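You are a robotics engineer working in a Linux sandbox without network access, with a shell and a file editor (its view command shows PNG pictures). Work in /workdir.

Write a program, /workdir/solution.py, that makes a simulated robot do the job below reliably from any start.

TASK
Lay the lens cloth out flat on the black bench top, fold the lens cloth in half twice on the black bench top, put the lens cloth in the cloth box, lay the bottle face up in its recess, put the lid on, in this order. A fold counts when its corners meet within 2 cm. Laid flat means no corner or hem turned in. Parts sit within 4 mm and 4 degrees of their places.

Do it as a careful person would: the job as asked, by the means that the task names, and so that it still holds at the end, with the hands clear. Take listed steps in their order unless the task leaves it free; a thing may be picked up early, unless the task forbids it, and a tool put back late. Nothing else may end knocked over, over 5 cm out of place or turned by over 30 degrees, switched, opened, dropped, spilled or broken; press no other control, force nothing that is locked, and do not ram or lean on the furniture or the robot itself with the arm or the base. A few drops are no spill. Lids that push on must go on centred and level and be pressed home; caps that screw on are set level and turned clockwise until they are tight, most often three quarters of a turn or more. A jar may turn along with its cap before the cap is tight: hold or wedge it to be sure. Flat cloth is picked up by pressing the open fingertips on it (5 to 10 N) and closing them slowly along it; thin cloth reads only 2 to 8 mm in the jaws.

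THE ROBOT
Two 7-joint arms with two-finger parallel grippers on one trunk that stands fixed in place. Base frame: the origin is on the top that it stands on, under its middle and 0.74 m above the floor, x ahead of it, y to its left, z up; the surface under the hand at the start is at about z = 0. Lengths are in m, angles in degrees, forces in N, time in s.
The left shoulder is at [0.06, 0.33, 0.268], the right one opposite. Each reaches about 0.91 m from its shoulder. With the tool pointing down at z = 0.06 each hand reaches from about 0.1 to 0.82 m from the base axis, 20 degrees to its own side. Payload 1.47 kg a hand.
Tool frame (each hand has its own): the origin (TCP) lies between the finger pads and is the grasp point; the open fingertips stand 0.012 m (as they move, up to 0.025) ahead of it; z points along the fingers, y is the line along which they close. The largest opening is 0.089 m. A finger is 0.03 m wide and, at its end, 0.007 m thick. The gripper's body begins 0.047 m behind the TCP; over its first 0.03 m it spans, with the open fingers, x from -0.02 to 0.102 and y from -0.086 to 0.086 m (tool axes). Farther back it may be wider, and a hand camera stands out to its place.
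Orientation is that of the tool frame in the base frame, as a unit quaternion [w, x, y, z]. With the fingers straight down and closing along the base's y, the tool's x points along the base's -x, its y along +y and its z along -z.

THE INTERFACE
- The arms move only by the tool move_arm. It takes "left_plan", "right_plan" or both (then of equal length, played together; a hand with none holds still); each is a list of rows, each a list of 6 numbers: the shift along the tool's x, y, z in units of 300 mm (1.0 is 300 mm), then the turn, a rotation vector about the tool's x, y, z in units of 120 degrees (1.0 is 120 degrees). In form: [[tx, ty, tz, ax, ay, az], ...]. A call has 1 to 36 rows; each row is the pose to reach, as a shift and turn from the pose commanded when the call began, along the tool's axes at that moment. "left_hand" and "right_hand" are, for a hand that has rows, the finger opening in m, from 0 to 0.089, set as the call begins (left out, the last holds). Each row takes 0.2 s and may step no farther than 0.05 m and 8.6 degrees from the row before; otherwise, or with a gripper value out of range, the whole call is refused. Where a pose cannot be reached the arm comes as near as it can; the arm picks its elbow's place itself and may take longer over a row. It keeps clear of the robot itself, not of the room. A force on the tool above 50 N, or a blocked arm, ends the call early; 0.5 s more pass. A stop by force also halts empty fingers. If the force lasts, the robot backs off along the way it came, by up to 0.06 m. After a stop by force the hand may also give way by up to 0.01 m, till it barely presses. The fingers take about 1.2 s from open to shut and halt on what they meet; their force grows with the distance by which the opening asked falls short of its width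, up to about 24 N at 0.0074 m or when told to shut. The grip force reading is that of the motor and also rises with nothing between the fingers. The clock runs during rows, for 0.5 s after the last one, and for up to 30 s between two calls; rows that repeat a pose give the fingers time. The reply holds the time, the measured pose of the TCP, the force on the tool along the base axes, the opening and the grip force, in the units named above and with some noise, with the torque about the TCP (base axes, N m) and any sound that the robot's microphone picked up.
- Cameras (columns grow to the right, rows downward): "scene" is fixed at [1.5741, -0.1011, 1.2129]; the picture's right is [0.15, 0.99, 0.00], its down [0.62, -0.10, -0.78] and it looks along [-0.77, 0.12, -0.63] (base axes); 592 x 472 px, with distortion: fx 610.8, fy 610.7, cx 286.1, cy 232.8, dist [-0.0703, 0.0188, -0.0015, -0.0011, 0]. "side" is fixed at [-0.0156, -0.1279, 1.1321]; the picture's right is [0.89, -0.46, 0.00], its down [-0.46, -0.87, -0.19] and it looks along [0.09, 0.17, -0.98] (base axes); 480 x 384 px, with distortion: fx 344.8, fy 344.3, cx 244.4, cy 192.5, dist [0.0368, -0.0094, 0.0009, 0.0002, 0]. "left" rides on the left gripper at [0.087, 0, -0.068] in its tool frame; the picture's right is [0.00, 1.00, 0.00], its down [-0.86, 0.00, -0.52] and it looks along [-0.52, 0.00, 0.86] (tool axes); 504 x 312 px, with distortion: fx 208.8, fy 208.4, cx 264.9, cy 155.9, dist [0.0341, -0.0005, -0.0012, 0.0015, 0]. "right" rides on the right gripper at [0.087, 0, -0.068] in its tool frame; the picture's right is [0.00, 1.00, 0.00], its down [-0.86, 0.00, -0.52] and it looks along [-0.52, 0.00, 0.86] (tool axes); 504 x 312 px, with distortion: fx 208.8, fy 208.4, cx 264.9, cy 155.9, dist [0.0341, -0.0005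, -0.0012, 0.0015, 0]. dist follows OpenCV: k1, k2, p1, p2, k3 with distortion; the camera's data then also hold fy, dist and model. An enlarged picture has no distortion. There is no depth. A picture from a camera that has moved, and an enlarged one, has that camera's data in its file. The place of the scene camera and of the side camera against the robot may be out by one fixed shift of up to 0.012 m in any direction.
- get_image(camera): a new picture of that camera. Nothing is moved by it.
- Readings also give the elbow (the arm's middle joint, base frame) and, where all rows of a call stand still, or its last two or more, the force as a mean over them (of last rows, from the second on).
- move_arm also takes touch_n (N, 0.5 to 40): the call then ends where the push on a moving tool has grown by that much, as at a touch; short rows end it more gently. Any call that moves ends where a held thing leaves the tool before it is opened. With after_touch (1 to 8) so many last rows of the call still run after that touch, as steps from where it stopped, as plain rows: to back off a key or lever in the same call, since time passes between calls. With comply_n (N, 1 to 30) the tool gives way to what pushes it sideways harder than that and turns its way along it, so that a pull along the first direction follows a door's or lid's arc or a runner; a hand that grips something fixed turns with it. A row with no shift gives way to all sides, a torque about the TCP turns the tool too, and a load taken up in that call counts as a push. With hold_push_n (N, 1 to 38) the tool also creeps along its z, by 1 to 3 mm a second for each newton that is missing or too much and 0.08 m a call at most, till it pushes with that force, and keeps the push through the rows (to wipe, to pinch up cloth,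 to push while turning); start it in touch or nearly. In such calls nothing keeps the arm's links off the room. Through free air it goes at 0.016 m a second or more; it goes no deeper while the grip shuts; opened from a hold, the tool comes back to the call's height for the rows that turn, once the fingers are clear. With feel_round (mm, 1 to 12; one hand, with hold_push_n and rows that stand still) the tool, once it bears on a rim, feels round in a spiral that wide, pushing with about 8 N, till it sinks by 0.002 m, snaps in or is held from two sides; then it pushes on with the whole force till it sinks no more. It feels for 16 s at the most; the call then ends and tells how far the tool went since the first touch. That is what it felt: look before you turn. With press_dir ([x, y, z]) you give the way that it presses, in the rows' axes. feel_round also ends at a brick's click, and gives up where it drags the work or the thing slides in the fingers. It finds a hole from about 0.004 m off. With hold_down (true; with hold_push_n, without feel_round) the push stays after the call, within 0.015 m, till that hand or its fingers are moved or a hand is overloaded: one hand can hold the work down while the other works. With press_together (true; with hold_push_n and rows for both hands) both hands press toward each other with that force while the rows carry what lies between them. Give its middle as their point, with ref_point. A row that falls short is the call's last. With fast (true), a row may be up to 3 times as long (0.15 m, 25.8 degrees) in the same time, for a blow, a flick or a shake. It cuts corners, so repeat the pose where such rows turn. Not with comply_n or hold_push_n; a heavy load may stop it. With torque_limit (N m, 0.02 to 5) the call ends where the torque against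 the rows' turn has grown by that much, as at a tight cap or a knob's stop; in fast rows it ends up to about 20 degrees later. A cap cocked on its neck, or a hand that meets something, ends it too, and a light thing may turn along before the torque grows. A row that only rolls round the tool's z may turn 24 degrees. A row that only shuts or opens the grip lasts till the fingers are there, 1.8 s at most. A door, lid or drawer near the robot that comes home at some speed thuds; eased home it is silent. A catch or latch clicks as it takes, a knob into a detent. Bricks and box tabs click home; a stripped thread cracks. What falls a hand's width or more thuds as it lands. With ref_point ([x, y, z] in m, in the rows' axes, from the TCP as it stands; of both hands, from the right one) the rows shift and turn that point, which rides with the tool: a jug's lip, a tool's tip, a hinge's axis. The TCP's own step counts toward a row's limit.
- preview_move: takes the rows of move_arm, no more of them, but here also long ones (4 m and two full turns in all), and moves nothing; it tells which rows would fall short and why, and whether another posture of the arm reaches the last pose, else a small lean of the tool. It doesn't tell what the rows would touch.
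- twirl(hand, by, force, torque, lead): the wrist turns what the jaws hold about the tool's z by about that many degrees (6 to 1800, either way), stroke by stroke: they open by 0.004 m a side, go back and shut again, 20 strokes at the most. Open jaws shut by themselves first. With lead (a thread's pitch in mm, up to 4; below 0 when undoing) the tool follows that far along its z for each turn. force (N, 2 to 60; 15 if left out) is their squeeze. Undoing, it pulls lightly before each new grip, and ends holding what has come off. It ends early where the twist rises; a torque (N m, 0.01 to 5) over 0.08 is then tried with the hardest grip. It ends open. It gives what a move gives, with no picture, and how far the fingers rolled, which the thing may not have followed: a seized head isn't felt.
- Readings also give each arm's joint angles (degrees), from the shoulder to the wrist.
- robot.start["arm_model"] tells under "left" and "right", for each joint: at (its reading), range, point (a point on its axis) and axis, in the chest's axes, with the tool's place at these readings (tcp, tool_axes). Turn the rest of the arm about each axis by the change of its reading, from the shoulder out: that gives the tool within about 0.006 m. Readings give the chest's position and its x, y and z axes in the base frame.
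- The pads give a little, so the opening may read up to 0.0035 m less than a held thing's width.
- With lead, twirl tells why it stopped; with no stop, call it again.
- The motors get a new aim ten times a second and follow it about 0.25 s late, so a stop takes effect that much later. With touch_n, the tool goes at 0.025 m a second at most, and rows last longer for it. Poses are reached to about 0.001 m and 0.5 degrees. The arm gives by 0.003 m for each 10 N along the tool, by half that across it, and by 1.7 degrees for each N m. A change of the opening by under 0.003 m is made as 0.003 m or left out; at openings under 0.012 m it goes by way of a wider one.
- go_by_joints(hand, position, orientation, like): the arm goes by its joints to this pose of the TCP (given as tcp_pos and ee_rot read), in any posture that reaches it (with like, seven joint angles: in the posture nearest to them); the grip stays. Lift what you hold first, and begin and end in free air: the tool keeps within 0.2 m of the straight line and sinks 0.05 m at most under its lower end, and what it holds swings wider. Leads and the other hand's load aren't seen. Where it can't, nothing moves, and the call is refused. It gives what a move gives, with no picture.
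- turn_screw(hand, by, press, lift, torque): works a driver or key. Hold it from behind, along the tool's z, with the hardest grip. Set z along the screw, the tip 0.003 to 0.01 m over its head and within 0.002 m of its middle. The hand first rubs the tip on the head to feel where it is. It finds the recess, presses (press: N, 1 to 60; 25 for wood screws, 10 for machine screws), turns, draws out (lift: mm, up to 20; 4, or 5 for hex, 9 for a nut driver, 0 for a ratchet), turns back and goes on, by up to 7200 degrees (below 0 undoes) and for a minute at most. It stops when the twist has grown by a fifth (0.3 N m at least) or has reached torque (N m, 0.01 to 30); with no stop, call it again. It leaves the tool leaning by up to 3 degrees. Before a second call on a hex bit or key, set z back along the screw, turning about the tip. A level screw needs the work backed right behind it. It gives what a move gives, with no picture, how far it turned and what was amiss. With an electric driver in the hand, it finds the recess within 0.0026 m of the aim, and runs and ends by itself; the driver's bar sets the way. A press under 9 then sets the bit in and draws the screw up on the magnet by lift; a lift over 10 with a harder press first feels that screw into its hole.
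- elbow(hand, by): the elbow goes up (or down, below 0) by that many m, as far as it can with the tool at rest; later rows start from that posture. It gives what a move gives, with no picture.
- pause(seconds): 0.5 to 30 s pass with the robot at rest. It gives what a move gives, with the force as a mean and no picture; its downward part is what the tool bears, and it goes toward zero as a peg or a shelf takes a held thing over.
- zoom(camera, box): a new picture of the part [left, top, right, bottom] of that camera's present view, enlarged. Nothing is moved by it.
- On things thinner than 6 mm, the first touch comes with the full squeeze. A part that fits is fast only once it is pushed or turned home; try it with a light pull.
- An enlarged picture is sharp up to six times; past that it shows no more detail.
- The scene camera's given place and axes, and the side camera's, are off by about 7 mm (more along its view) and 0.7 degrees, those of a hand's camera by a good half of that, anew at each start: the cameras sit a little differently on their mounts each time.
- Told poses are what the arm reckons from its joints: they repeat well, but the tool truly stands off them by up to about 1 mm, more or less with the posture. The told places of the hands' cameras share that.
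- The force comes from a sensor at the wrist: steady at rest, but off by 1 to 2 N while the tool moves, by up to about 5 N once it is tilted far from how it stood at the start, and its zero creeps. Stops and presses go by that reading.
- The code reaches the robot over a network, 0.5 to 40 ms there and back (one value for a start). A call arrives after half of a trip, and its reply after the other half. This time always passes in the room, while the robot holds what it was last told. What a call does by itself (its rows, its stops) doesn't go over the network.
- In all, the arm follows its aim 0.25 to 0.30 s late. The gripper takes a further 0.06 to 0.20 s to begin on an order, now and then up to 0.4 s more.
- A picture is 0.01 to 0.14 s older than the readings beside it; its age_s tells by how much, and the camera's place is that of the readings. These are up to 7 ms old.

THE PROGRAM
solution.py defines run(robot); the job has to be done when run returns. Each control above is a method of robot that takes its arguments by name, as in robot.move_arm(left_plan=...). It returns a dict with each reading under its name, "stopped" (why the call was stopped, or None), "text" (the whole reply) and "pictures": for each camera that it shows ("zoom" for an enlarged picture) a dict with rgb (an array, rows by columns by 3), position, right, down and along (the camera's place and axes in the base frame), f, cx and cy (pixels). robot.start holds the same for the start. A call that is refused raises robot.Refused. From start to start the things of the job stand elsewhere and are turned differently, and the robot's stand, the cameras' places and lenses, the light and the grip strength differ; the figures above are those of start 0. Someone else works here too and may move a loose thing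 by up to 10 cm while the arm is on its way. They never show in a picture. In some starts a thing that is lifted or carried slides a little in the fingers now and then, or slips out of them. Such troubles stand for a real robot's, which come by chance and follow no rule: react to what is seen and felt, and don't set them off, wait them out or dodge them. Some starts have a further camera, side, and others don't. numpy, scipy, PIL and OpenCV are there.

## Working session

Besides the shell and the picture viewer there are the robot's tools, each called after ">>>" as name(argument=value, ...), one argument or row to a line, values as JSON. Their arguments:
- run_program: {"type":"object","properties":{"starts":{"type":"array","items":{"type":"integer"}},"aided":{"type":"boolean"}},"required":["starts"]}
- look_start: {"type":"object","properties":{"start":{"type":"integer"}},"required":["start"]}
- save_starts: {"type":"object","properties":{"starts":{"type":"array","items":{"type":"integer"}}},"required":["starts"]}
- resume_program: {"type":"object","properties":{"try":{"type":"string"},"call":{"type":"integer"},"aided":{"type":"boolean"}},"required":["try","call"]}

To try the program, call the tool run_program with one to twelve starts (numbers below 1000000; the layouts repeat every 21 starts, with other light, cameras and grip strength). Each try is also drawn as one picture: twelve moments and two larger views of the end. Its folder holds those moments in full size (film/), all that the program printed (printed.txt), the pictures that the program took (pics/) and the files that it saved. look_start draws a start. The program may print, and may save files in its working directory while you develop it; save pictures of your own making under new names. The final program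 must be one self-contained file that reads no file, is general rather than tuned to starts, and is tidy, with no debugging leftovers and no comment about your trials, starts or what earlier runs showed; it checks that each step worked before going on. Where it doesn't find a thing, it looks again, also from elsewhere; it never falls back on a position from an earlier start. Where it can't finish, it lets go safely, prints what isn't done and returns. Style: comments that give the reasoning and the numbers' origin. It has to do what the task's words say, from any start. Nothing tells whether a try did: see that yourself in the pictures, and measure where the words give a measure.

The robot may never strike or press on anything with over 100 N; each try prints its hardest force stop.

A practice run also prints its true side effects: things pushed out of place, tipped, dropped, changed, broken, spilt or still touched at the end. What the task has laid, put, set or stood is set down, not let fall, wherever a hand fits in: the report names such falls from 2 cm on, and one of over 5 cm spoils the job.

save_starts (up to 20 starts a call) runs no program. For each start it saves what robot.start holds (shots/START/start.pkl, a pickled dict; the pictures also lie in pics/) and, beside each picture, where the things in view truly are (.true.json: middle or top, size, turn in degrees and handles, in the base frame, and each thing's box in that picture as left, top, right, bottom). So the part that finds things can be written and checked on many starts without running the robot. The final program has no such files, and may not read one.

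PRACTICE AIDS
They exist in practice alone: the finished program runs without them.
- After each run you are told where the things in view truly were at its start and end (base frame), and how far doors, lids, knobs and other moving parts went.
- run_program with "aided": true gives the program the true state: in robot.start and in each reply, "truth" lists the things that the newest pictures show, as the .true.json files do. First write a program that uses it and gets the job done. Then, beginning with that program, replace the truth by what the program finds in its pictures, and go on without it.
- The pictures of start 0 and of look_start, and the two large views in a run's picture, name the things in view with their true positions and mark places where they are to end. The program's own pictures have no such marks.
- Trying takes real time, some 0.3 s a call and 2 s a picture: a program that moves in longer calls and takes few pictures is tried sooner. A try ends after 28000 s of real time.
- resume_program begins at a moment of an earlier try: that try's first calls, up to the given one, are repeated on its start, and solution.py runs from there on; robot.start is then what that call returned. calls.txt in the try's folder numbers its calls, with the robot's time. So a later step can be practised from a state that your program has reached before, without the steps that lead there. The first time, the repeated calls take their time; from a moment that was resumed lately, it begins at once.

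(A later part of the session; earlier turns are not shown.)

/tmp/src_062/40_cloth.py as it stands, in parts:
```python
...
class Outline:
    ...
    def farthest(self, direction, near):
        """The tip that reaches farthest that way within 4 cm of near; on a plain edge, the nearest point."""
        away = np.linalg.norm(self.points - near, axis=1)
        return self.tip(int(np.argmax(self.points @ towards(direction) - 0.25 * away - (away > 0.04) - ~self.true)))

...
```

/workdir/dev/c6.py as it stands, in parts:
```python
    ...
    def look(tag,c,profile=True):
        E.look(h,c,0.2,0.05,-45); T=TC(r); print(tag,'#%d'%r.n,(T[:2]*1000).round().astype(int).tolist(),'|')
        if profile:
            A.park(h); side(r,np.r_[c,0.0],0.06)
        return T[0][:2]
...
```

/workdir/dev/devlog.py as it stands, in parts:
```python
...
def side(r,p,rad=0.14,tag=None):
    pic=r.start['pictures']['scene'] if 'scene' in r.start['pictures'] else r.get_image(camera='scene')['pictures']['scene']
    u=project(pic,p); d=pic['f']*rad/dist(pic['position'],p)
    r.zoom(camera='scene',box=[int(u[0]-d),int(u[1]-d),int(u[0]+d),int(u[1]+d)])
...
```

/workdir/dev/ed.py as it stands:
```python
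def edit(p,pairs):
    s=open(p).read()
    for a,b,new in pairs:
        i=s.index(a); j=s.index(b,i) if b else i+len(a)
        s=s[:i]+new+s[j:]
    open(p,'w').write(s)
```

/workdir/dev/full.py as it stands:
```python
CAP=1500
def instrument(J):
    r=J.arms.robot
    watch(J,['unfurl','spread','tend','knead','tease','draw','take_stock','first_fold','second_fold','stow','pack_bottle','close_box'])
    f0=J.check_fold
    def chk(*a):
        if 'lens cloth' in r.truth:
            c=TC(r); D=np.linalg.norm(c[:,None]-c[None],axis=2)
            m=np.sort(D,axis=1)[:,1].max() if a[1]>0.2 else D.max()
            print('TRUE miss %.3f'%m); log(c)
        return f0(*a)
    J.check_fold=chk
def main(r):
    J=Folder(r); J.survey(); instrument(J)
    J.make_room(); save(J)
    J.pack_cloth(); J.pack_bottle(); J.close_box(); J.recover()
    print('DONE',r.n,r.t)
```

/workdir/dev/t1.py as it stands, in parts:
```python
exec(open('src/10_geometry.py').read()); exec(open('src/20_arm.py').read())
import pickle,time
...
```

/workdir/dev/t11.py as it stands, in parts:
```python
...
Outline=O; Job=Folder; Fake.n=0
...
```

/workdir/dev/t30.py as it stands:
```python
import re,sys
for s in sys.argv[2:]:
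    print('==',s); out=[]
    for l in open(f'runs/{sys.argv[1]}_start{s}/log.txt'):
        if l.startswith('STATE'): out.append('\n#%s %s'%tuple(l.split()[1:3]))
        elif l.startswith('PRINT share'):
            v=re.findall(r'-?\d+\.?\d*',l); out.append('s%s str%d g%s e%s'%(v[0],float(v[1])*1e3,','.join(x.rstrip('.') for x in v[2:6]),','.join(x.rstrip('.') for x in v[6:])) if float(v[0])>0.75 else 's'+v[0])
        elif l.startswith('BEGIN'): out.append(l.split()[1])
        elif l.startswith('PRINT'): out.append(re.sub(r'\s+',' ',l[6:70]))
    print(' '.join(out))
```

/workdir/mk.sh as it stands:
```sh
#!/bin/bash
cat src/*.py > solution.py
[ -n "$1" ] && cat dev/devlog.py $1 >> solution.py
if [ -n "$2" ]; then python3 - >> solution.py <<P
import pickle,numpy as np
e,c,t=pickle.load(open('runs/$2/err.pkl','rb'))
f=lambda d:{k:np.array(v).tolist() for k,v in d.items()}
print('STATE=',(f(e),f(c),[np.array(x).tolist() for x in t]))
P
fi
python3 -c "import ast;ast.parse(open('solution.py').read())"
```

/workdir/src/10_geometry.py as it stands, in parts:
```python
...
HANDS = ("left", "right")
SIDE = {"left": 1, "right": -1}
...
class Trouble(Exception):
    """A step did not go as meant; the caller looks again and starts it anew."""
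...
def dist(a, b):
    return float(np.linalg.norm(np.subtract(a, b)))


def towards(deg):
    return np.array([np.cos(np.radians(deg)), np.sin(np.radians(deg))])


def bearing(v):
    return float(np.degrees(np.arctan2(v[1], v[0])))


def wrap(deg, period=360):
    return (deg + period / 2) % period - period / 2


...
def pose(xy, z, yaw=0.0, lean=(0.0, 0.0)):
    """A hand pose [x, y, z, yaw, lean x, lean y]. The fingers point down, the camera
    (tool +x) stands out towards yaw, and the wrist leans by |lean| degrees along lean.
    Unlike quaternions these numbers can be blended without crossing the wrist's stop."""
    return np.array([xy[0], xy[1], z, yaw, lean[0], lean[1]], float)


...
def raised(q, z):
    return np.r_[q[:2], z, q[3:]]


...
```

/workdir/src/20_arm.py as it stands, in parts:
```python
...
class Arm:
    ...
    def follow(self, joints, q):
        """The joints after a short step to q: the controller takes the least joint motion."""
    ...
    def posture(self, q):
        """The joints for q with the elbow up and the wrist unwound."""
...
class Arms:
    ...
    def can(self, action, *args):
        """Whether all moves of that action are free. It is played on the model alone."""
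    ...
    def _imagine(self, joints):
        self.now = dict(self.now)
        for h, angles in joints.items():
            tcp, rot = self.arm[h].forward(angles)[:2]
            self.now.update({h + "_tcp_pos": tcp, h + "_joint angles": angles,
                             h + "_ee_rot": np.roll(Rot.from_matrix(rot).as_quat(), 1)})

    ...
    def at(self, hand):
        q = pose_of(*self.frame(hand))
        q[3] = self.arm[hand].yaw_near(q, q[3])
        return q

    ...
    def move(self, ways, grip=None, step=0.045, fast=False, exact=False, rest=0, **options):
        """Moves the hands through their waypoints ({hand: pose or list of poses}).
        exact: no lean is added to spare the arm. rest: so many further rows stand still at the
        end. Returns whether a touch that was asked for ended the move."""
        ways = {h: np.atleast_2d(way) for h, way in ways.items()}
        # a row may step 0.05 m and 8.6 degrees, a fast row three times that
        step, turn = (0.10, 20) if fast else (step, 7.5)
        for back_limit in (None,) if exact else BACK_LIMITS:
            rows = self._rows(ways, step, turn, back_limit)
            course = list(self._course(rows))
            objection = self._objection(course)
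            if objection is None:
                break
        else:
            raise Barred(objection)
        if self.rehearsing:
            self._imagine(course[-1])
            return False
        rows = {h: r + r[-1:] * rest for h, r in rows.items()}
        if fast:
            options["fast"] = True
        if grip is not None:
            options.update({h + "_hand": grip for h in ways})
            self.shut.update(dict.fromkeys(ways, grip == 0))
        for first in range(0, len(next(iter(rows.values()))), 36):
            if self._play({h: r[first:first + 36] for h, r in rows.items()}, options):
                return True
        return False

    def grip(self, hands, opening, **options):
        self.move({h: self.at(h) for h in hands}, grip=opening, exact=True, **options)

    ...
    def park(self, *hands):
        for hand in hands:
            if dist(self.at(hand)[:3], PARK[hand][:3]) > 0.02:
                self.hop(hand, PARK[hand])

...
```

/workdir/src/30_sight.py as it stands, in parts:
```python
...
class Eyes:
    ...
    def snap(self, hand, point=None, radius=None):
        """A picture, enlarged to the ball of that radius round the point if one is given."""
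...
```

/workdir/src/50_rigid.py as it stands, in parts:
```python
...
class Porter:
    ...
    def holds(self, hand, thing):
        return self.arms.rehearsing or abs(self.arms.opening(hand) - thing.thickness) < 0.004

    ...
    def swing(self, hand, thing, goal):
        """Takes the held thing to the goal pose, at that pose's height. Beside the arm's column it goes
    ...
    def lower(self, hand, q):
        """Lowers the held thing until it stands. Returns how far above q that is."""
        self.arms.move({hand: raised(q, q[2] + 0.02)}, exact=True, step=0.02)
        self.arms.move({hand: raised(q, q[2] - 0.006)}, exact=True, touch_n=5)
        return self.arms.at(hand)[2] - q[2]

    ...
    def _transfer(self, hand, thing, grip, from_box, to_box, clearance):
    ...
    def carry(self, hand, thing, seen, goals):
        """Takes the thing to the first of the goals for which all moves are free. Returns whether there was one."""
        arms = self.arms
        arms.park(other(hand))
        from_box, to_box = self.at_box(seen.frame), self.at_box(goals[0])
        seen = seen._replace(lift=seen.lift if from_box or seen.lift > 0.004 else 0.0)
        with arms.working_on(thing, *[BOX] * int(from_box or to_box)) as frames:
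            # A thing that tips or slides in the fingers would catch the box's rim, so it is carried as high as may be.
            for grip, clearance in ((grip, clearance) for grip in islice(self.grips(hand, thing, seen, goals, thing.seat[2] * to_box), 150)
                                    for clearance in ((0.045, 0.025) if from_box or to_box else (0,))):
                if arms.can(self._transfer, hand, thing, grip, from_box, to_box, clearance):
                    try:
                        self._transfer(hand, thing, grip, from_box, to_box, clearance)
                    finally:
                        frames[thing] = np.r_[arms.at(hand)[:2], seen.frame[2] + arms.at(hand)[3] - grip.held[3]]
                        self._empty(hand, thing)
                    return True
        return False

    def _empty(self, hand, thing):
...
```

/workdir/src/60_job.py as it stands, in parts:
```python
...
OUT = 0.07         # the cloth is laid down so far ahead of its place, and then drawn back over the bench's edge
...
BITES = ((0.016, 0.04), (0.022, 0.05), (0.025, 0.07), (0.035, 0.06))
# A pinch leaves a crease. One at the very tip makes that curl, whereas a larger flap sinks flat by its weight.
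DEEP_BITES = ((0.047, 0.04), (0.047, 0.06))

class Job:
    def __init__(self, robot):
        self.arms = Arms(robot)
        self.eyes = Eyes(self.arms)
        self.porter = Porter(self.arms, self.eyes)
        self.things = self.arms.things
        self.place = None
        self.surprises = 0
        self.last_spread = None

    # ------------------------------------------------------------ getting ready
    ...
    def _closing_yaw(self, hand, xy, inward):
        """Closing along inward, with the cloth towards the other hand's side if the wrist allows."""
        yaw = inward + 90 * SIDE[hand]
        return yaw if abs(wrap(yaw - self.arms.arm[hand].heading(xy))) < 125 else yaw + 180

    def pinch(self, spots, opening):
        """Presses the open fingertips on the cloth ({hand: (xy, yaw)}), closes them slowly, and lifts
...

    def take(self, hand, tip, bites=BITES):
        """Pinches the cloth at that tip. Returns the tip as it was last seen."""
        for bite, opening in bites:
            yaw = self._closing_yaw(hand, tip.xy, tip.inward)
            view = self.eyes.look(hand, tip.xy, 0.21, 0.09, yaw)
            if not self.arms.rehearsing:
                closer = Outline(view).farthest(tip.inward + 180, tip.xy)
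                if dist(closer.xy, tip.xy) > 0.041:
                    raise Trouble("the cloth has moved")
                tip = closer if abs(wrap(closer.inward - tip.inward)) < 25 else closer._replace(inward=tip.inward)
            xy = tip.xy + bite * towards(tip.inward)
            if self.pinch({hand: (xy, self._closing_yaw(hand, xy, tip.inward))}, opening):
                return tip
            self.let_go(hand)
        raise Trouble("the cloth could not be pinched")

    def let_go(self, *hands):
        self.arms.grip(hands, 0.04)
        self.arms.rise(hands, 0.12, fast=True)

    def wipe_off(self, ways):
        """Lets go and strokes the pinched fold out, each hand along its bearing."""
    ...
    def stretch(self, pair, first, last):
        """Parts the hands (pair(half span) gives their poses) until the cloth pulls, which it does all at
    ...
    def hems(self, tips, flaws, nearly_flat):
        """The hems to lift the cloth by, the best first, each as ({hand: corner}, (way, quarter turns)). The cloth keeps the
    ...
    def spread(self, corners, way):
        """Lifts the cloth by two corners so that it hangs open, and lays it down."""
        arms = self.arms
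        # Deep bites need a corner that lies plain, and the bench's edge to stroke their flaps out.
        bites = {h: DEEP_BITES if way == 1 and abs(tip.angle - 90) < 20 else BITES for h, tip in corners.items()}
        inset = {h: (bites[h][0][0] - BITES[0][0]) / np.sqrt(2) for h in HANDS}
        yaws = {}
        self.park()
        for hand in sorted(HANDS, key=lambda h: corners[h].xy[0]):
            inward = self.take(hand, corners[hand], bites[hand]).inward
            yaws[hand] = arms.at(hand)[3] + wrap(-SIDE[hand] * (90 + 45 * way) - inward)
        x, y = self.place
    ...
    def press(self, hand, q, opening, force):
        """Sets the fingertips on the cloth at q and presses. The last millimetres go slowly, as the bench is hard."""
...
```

```bash
cd /workdir && cp -r src bak/src_065 && cat dev/ed.py && sed -n 292,335p bak/src_064/60_job.py && cat dev/t37.py && cat dev/t11.py
```

```text
def edit(p,pairs):
    s=open(p).read()
    for a,b,new in pairs:
        i=s.index(a); j=s.index(b,i) if b else i+len(a)
        s=s[:i]+new+s[j:]
    open(p,'w').write(s)

    def spread(self, corners, way):
        """Lifts the cloth by two corners so that it hangs open, and lays it down."""
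        arms = self.arms
        yaws = {}
        self.park()
        for hand in sorted(HANDS, key=lambda h: corners[h].xy[0]):
            inward = self.take(hand, corners[hand]).inward
            yaws[hand] = arms.at(hand)[3] + wrap(-SIDE[hand] * (90 + 45 * way) - inward)
        x, y = self.place

        def pair(half, ahead=0.05, z=0.345):
            # close to the shoulders the wrists lean forward, side by side
            lean = np.clip((0.06 - ahead) * 700 * z, 0, 42)
            return {h: pose((x + ahead, y + half * SIDE[h]), z, yaws[h], (lean, 0)) for h in HANDS}

        def go(*stops, **options):
            arms.move({h: [pair(half, *stop)[h] for stop in stops] for h in HANDS}, **options)

        # the hem swings round its middle, so that the hands keep their distance
        askew = wrap(bearing(arms.at("left")[:2] - arms.at("right")[:2]) - 90)
        halfway = {h: (raised(arms.at(h), 0.09) + pair(0.12, 0.04, 0.2)[h]) / 2 for h in HANDS}
        middle = (halfway["left"][:2] + halfway["right"][:2]) / 2
        arms.move({h: [raised(arms.at(h), 0.09), np.r_[middle + 0.13 * towards(askew / 2 + 90 * SIDE[h]), halfway[h][2:]],
                       pair(0.12, 0.04, 0.2)[h], pair(0.115)[h]] for h in HANDS})
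        half = self.stretch(pair, 0.115, 0.155)
        if way == 1:
            # The lower hem touches down at the square's other side. From there the hands come down at
            # 45 degrees, so the cloth is laid without sliding; then they draw it taut and let its corners drop.
            go((-0.175, 0.335), step=0.025, rest=4)
            go((-0.15, 0.305), (0.10, 0.05), (0.125, 0.036), (0.125 + OUT, 0.03), step=0.035)
            return self.let_go(*HANDS)
        # The cloth is let down before the bench and drawn up over its edge.
        go((0.215, 0.345), step=0.025, rest=3)
        go((0.215, 0.13), (0.15, 0.07), (-0.02, 0.045), (OUT - 0.125, 0.032), step=0.03)
        outward = {h: 135 * SIDE[h] for h in HANDS}
        if arms.can(self.wipe_off, outward):
            self.wipe_off(outward)
        else:
            self.let_go(*HANDS)

    def press(self, hand, q, opening, force):
        """Sets the fingertips on the cloth at q and presses. The last millimetres go slowly, as the bench is hard."""
        arms, z = self.arms, touch_height(q, opening)
exec(open('/workdir/dev/fake.py').read())
import builtins,time
print=lambda *a:None
for yb in (-0.17,-0.07,0.03,0.18):
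    J=Folder(Fake(verbose=False)); J.park(); A=J.arms; J.things[BOX]=np.array([0.305,yb+0.35,0]); J.place=np.array([0.3475,min(0.0,yb+0.245-0.1975)])
    J.things[LID]=np.array([0.385,min(J.place[1]-0.345,J.lane-0.287),0]); A.rehearsing=True
    def tr(f,*a):
        b=A.now
        try: f(*a); r='ok'
        except Trouble as e: r=where(e)
        q=A.at('right'); A.now=b; return r,q
    C=corners_of(np.r_[J.place,0],CLOTH,CLOTH); builtins.print('==',yb)
    for nm,c in zip(('FL','NL','NR','FR'),C):
        inw=bearing(J.place-c); yaw=J._closing_yaw('right',c,inw)
        r,q=tr(lambda: J.eyes.look('right',c,0.21,0.08,yaw,yaw+180)); eye=q[:3]+rotation(q).apply(CAMERA)
        builtins.print(nm,r[:40],((c-eye[:2])/eye[2]).round(2),eye[2].round(2),[(h[0],tr(J.knead,h,c,inw,0.026)[0][:14],tr(J.tease,h,Tip(c+0.015*towards(inw),inw,90),0.014)[0][:14]) for h in HANDS])
    tips=[Tip(c,bearing(J.place-c),90) for c in C]
    builtins.print([(w,int(wrap(bearing(c['left'].xy-c['right'].xy)-90)),tr(J.spread,c,w)[0]) for c,(w,_) in J.hems(tips,np.zeros(4),True)])
exec(open('/workdir/dev/fake.py').read())
class O:
    def __init__(s,v):
        r=corners_of(np.array([XE,LANE,0]),0.16,0.16); s.points=np.vstack([np.linspace(r[i-1],r[i],100) for i in range(4)])
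Outline=O; Job=Folder; Fake.n=0
print=lambda *a:None
import builtins
for yb,XE in product((-0.17,-0.07,0.03,0.08,0.13,0.18),(0.42,0.44)):
    J=job(yb); J.place[0]=0.3475; J.eyes.snap=lambda *a:None; LANE=J.lane; J.arms.rehearsing=True
    J.things[LID]=np.array([0.385,min(J.place[1]-0.345,J.lane-0.287),0])
    J.porter.locate=lambda t,h: Sight(J.things[t],0,0)
    for n,f in (('first_fold',np.r_[J.place,0]),('second_fold',np.array([0.345,LANE,0])),('stow',np.array([0.415,LANE,0]))):
        try: J.park(); getattr(J,n)(f)
        except Trouble as t: builtins.print(yb,XE,n,where(t))
    if XE==0.42:
      for th,mid in ((BOTTLE,J.place),(LID,J.place-[0,0.02])):
        J.things[th]=f=np.r_[mid,th.seat[1]]; goal=np.array([0.305+th.seat[0],yb+0.35,th.seat[1]]); J.park()
        builtins.print(yb,th.name,J.porter.carry('left',th,Sight(f,0,None),[goal])); del J.things[th]
```

```bash
cd /workdir && python3 - <<'E'
exec(open('dev/ed.py').read())
edit('src/60_job.py',[
("# A pinch leaves a crease. One at","\n\nclass Job",'''# A pinch leaves a crease. One across a tip makes that curl, whereas the hem keeps one along itself flat.
HEM_BITES = ((0.023, 0.042), (0.022, 0.05), (0.025, 0.07))
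'''),
("    def take(self, hand, tip, bites=BITES):","    def let_go",'''    def take(self, hand, tip, bites=BITES, turn=0):
        """Pinches the cloth at that tip, closing along its bisector or, turned by 45 degrees, across
        one of its hems. Returns the tip as it was last seen."""
        for bite, opening in bites:
            yaw = self._closing_yaw(hand, tip.xy, tip.inward + turn)
            view = self.eyes.look(hand, tip.xy, 0.21, 0.09, yaw)
            if not self.arms.rehearsing:
                closer = Outline(view).farthest(tip.inward + 180, tip.xy)
                if dist(closer.xy, tip.xy) > 0.041:
                    raise Trouble("the cloth has moved")
                tip = closer if abs(wrap(closer.inward - tip.inward)) < 25 else closer._replace(inward=tip.inward)
            xy = tip.xy + bite * towards(tip.inward + turn) + 0.014 * bool(turn) * towards(tip.inward - turn)
            if self.pinch({hand: (xy, self._closing_yaw(hand, xy, tip.inward + turn))}, opening):
                return tip
            self.let_go(hand)
        raise Trouble("the cloth could not be pinched")

'''),
("        # Deep bites need a corner","    def press(",'''        yaws, turns = {}, {h: -45 * SIDE[h] * way * (abs(tip.angle - 90) < 20) for h, tip in corners.items()}
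        self.park()
        for hand in sorted(HANDS, key=lambda h: corners[h].xy[0]):
            inward = self.take(hand, corners[hand], HEM_BITES if turns[hand] else BITES, turns[hand]).inward
            yaws[hand] = arms.at(hand)[3] + wrap(-SIDE[hand] * (90 + 45 * way) - inward)
        x, y = self.place

        def pair(half, ahead=0.05, z=0.345):
            # close to the shoulders the wrists lean forward, side by side
            lean = np.clip((0.06 - ahead) * 700 * z, 0, 42)
            return {h: pose((x + ahead, y + half * SIDE[h]), z, yaws[h], (lean, 0)) for h in HANDS}

        def go(*stops, **options):
            arms.move({h: [pair(half, *stop)[h] for stop in stops] for h in HANDS}, **options)

        # the hem swings round its middle, so that the hands keep their distance
        half = 0.125 if all(turns.values()) else 0.115
        askew = wrap(bearing(arms.at("left")[:2] - arms.at("right")[:2]) - 90)
        halfway = {h: (raised(arms.at(h), 0.09) + pair(half, 0.04, 0.2)[h]) / 2 for h in HANDS}
        middle = (halfway["left"][:2] + halfway["right"][:2]) / 2
        arms.move({h: [raised(arms.at(h), 0.09), np.r_[middle + 0.13 * towards(askew / 2 + 90 * SIDE[h]), halfway[h][2:]],
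                       pair(half, 0.04, 0.2)[h], pair(half)[h]] for h in HANDS})
        half = self.stretch(pair, half, 0.155)
        if way == 1:
            # The lower hem touches down at the square's other side. From there the hands come down at
            # 45 degrees, so the cloth is laid without sliding; then they draw it taut and let its corners
            # drop beyond the edge, provided that enough of it trails behind to keep it on the bench.
            go((-0.175, 0.335), step=0.025, rest=4)
            go((-0.15, 0.305), (-0.02, 0.172), step=0.035)
            trails = arms.rehearsing or any(Outline(self.eyes.snap(h)).points[:, 0].min() < x - 0.11 for h in HANDS)
            go((0.10, 0.05), (0.125, 0.036), *[(0.125 + OUT, 0.03)] * trails, step=0.035)
            return self.let_go(*HANDS)
        # The cloth is let down before the bench and drawn up over its edge.
        go((0.215, 0.345), step=0.025, rest=3)
        go((0.215, 0.13), (0.15, 0.07), (-0.02, 0.045), (OUT - 0.125, 0.032), step=0.03)
        outward = {h: 135 * SIDE[h] + turns[h] for h in HANDS}
        if arms.can(self.wipe_off, outward):
            self.wipe_off(outward)
        else:
            self.let_go(*HANDS)

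'''),
])
edit('src/20_arm.py',[
('''        if self.rehearsing:
            self._imagine({hand: self.arm[hand].posture(self.at(hand))})
''',None,'''        if self.rehearsing:  # the controller turns it by some 20 degrees at a time, and not always all the way
            joints, upright = self.joints(hand), self.arm[hand].posture(self.at(hand))
            share = min(1, 14 / max(abs(twist - upright[2]), 1))
            self._imagine({hand: self.arm[hand].follow(joints + share * (upright - joints), self.at(hand))})
''')])
E
cat dev/fake.py | head -60; ./mk.sh; python3 dev/t37.py | grep "^\[\|=="; python3 dev/t11.py
```

```text
exec(open('/workdir/dev/off.py').read())
class Fake:
    class Refused(Exception): pass
    def __init__(s,start=5,verbose=True):
        s.start=pickle.load(open(f'/workdir/shots/{start}/start.pkl','rb')); s.v=verbose
        ch=np.array(s.start['chest position']); s.arm={h:Arm(h,s.start['arm_model'][h],ch) for h in HANDS}
        s.j={h:np.array(s.start[h+'_joint angles'],float) for h in HANDS}; s.w={h:0.089 for h in HANDS}
    def reply(s):
        r=dict(stopped=None,text='')
        for h in HANDS:
            p,R=s.arm[h].forward(s.j[h])[:2]; x,y,z,w=Rot.from_matrix(R).as_quat()
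            r.update({h+'_tcp_pos':p,h+'_ee_rot':[w,x,y,z],h+'_joint angles':s.j[h],h+'_gripper_width':max(s.w[h],0.002),h+'_grip_force':20*(s.w[h]<0.003),h+'_mean force':[0,0,0],h+'_force':[0,0,0]})
        return r
    def get_image(s,camera): return s.start
    def go_by_joints(s,hand,like,**k): s.j[hand]=np.array(like); return s.reply()
    def elbow(s,hand,by):
        arm=s.arm[hand]; j=s.j[hand]; p,R=arm.forward(j)[:2]; q=pose_of(p,Rot.from_matrix(R))
        for _ in range(60):
            tcp,rot,pts,ax=arm.forward(j); n=np.linalg.svd(np.vstack([np.cross(ax,tcp-pts).T,ax.T]))[2][-1]
            c=[arm.follow(j+d*n,q) for d in (-3,3)]; z=[arm.forward(x)[2][3][2] for x in c]
            if max(z)<=pts[3][2]: break
            j=c[int(np.argmax(z))]
        s.j[hand]=j; return s.reply()
    def move_arm(s,**k):
        for h in HANDS:
            if h+'_plan' in k:
                p,R=s.arm[h].forward(s.j[h])[:2]; R=Rot.from_matrix(R)
                for row in k[h+'_plan']:
                    q=pose_of(p+R.apply(np.array(row[:3])*0.3),R*Rot.from_rotvec(np.array(row[3:])*120,degrees=True)); s.j[h]=s.arm[h].follow(s.j[h],q)
                s.w[h]=k.get(h+'_hand',s.w[h])
                if s.v and len(k[h+'_plan'])>3: print('  ',h,q.round(2),s.j[h].round().astype(int),'room %.3f'%s.arm[h].room(s.j[h]))
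        return s.reply()
def job(yb,verbose=False):
    J=Job(Fake(verbose=verbose)); J.park(); J.things.update({BOX:np.array([0.305,yb+0.35,0])})
    J.place=np.array([0.3425,min(0.0,yb+0.35-0.3025)])
    def take(hand,tip,bites=None):
        A=J.arms; yaw=J._closing_yaw(hand,tip.xy,tip.inward); A.hop(hand,A.view_pose(hand,tip.xy,0.21,[yaw]))
        xy=tip.xy+0.016*towards(tip.inward); J.pinch({hand:(xy,yaw)},0.04); print('   take',hand,A.at(hand).round(2)); return tip
    J.take=take
    return J

def layout(s):
    T={}
    for f in glob.glob(f'/workdir/shots/{s}/pics/*.true.json'):
        for t in json.load(open(f))['things']:
            if 'centre' in t: T[t['name']]=t
    l=T['box lid']; b=T['cleaner bottle']
    return T['cloth box']['centre'][1]-0.35,np.r_[l['centre'][:2],l['yaw']+90],np.r_[b['centre'][:2],b['yaw']]
def where(t):
    import traceback; return str(t)+' '+str([(f.name,f.lineno) for f in traceback.extract_tb(t.__traceback__)][1:4])
def why(A,h,j):
    arm=A.arm[h]; b=arm.balls(j)
    d=dict(wall=(b[:,0]-WALL_X-b[:,3]),pole=np.hypot(b[:,0],b[:,1])-POLE_RADIUS-b[:,3])
    o={k:(round(v.min(),3),int(v.argmin())) for k,v in d.items()}; o['col']=round(gap_between(b[:4],b[-7:]),3); o['cam']=round(b[-1,2]-b[-1,3],3); o['all']=round(A.room(h,j),3); o['gap']=round(A.gap({h:j}),3)
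    return {k:(tuple(map(float,v)) if isinstance(v,tuple) else float(v)) for k,v in o.items()}
== -0.17
[(1, 0, 'ok'), (1, 90, 'ok'), (-1, -90, 'ok')]
== -0.07
[(1, 0, 'ok'), (1, 90, 'ok'), (1, -90, 'ok'), (-1, 0, 'ok'), (-1, -90, 'ok'), (-1, 90, 'ok')]
== 0.03
[(1, 0, 'ok'), (1, 90, 'ok'), (1, -90, 'ok'), (-1, 0, 'ok'), (-1, -90, 'ok'), (-1, 90, 'ok')]
== 0.18
[(1, 0, 'ok'), (1, 90, 'ok'), (1, -90, 'ok'), (-1, 0, 'ok'), (-1, -90, 'ok'), (-1, 90, 'ok')]
-0.17 bottle True
-0.17 lid True
-0.07 bottle True
-0.07 lid True
0.03 bottle True
0.03 lid True
0.08 bottle True
0.08 lid True
0.13 bottle True
0.13 lid True
0.18 bottle True
0.18 lid True
```

```bash
cd /workdir && python3 - <<'E'
exec(open('dev/ed.py').read())
edit('src/50_rigid.py',[
('''                        self._transfer(hand, thing, grip, from_box, to_box, clearance)
                    finally:''',None,'''                        self._transfer(hand, thing, grip, from_box, to_box, clearance)
                    except Barred:
                        if self.holds(hand, thing) and arms.now[hand + "_grip_force"] > 5:  # back to where it came from
                            self.swing(hand, thing, raised(grip.held, arms.at(hand)[2]))
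                            self.lower(hand, grip.held)
                        raise
                    finally:''')])
E
sed -i 's/^CAP=.*/CAP=1150/' dev/full.py; ./mk.sh dev/full.py; python3 dev/t30.py 065 78 79 2>&1 | tail -5
```

```text
#296 0.89 s0.87 str3 g5,4,29,47 e3,0,-3,-0 draw 
#307 1.0 s1.01 str4 g5,7,5,6 e4,-2,2,6 draw 
#317 0.99 s1.01 str4 g5,7,5,7 e3,-4,2,6 tend corner [ 0.16 -0.149] 4 0  corner [ 0.478 -0.166] 6 0  corner [0.496 0.145] 4 0  corner [0.18 0.171] 6 0  first_fold 
#346 0.51 TRUE miss 0.005  fold [ 0.346 -0.06 179.593] 0.0063 [1. 9. 5. 2.] [ 8. -0. 4. second_fold clamp left 0.0032  clamp right 0.0029  end [ 0.503 -0.059 2.735 0.161]  
#381 0.27 TRUE miss 0.014  fold [ 0.424 -0.058 91.645] 0.0042 [3. 2. 5. 4.] [5. 6. 6. 5.]  stow clamp left 0.0055  TRUE miss 0.013  fold [ 0.337 0.39 174.589] 0.0036 [3. 4. 2. 1.] [2. 1. 1. 1. stowed [-0.006 0.008]  pack_bottle high -0.006  high -0.0004  seated [ -0.001 0. -179.399] 0.000305609077970467  close_box high -0.006  high 0.0003  seated [0.003 0.001 0.305] -0.001029068615836251  DONE 488 832.4 
```

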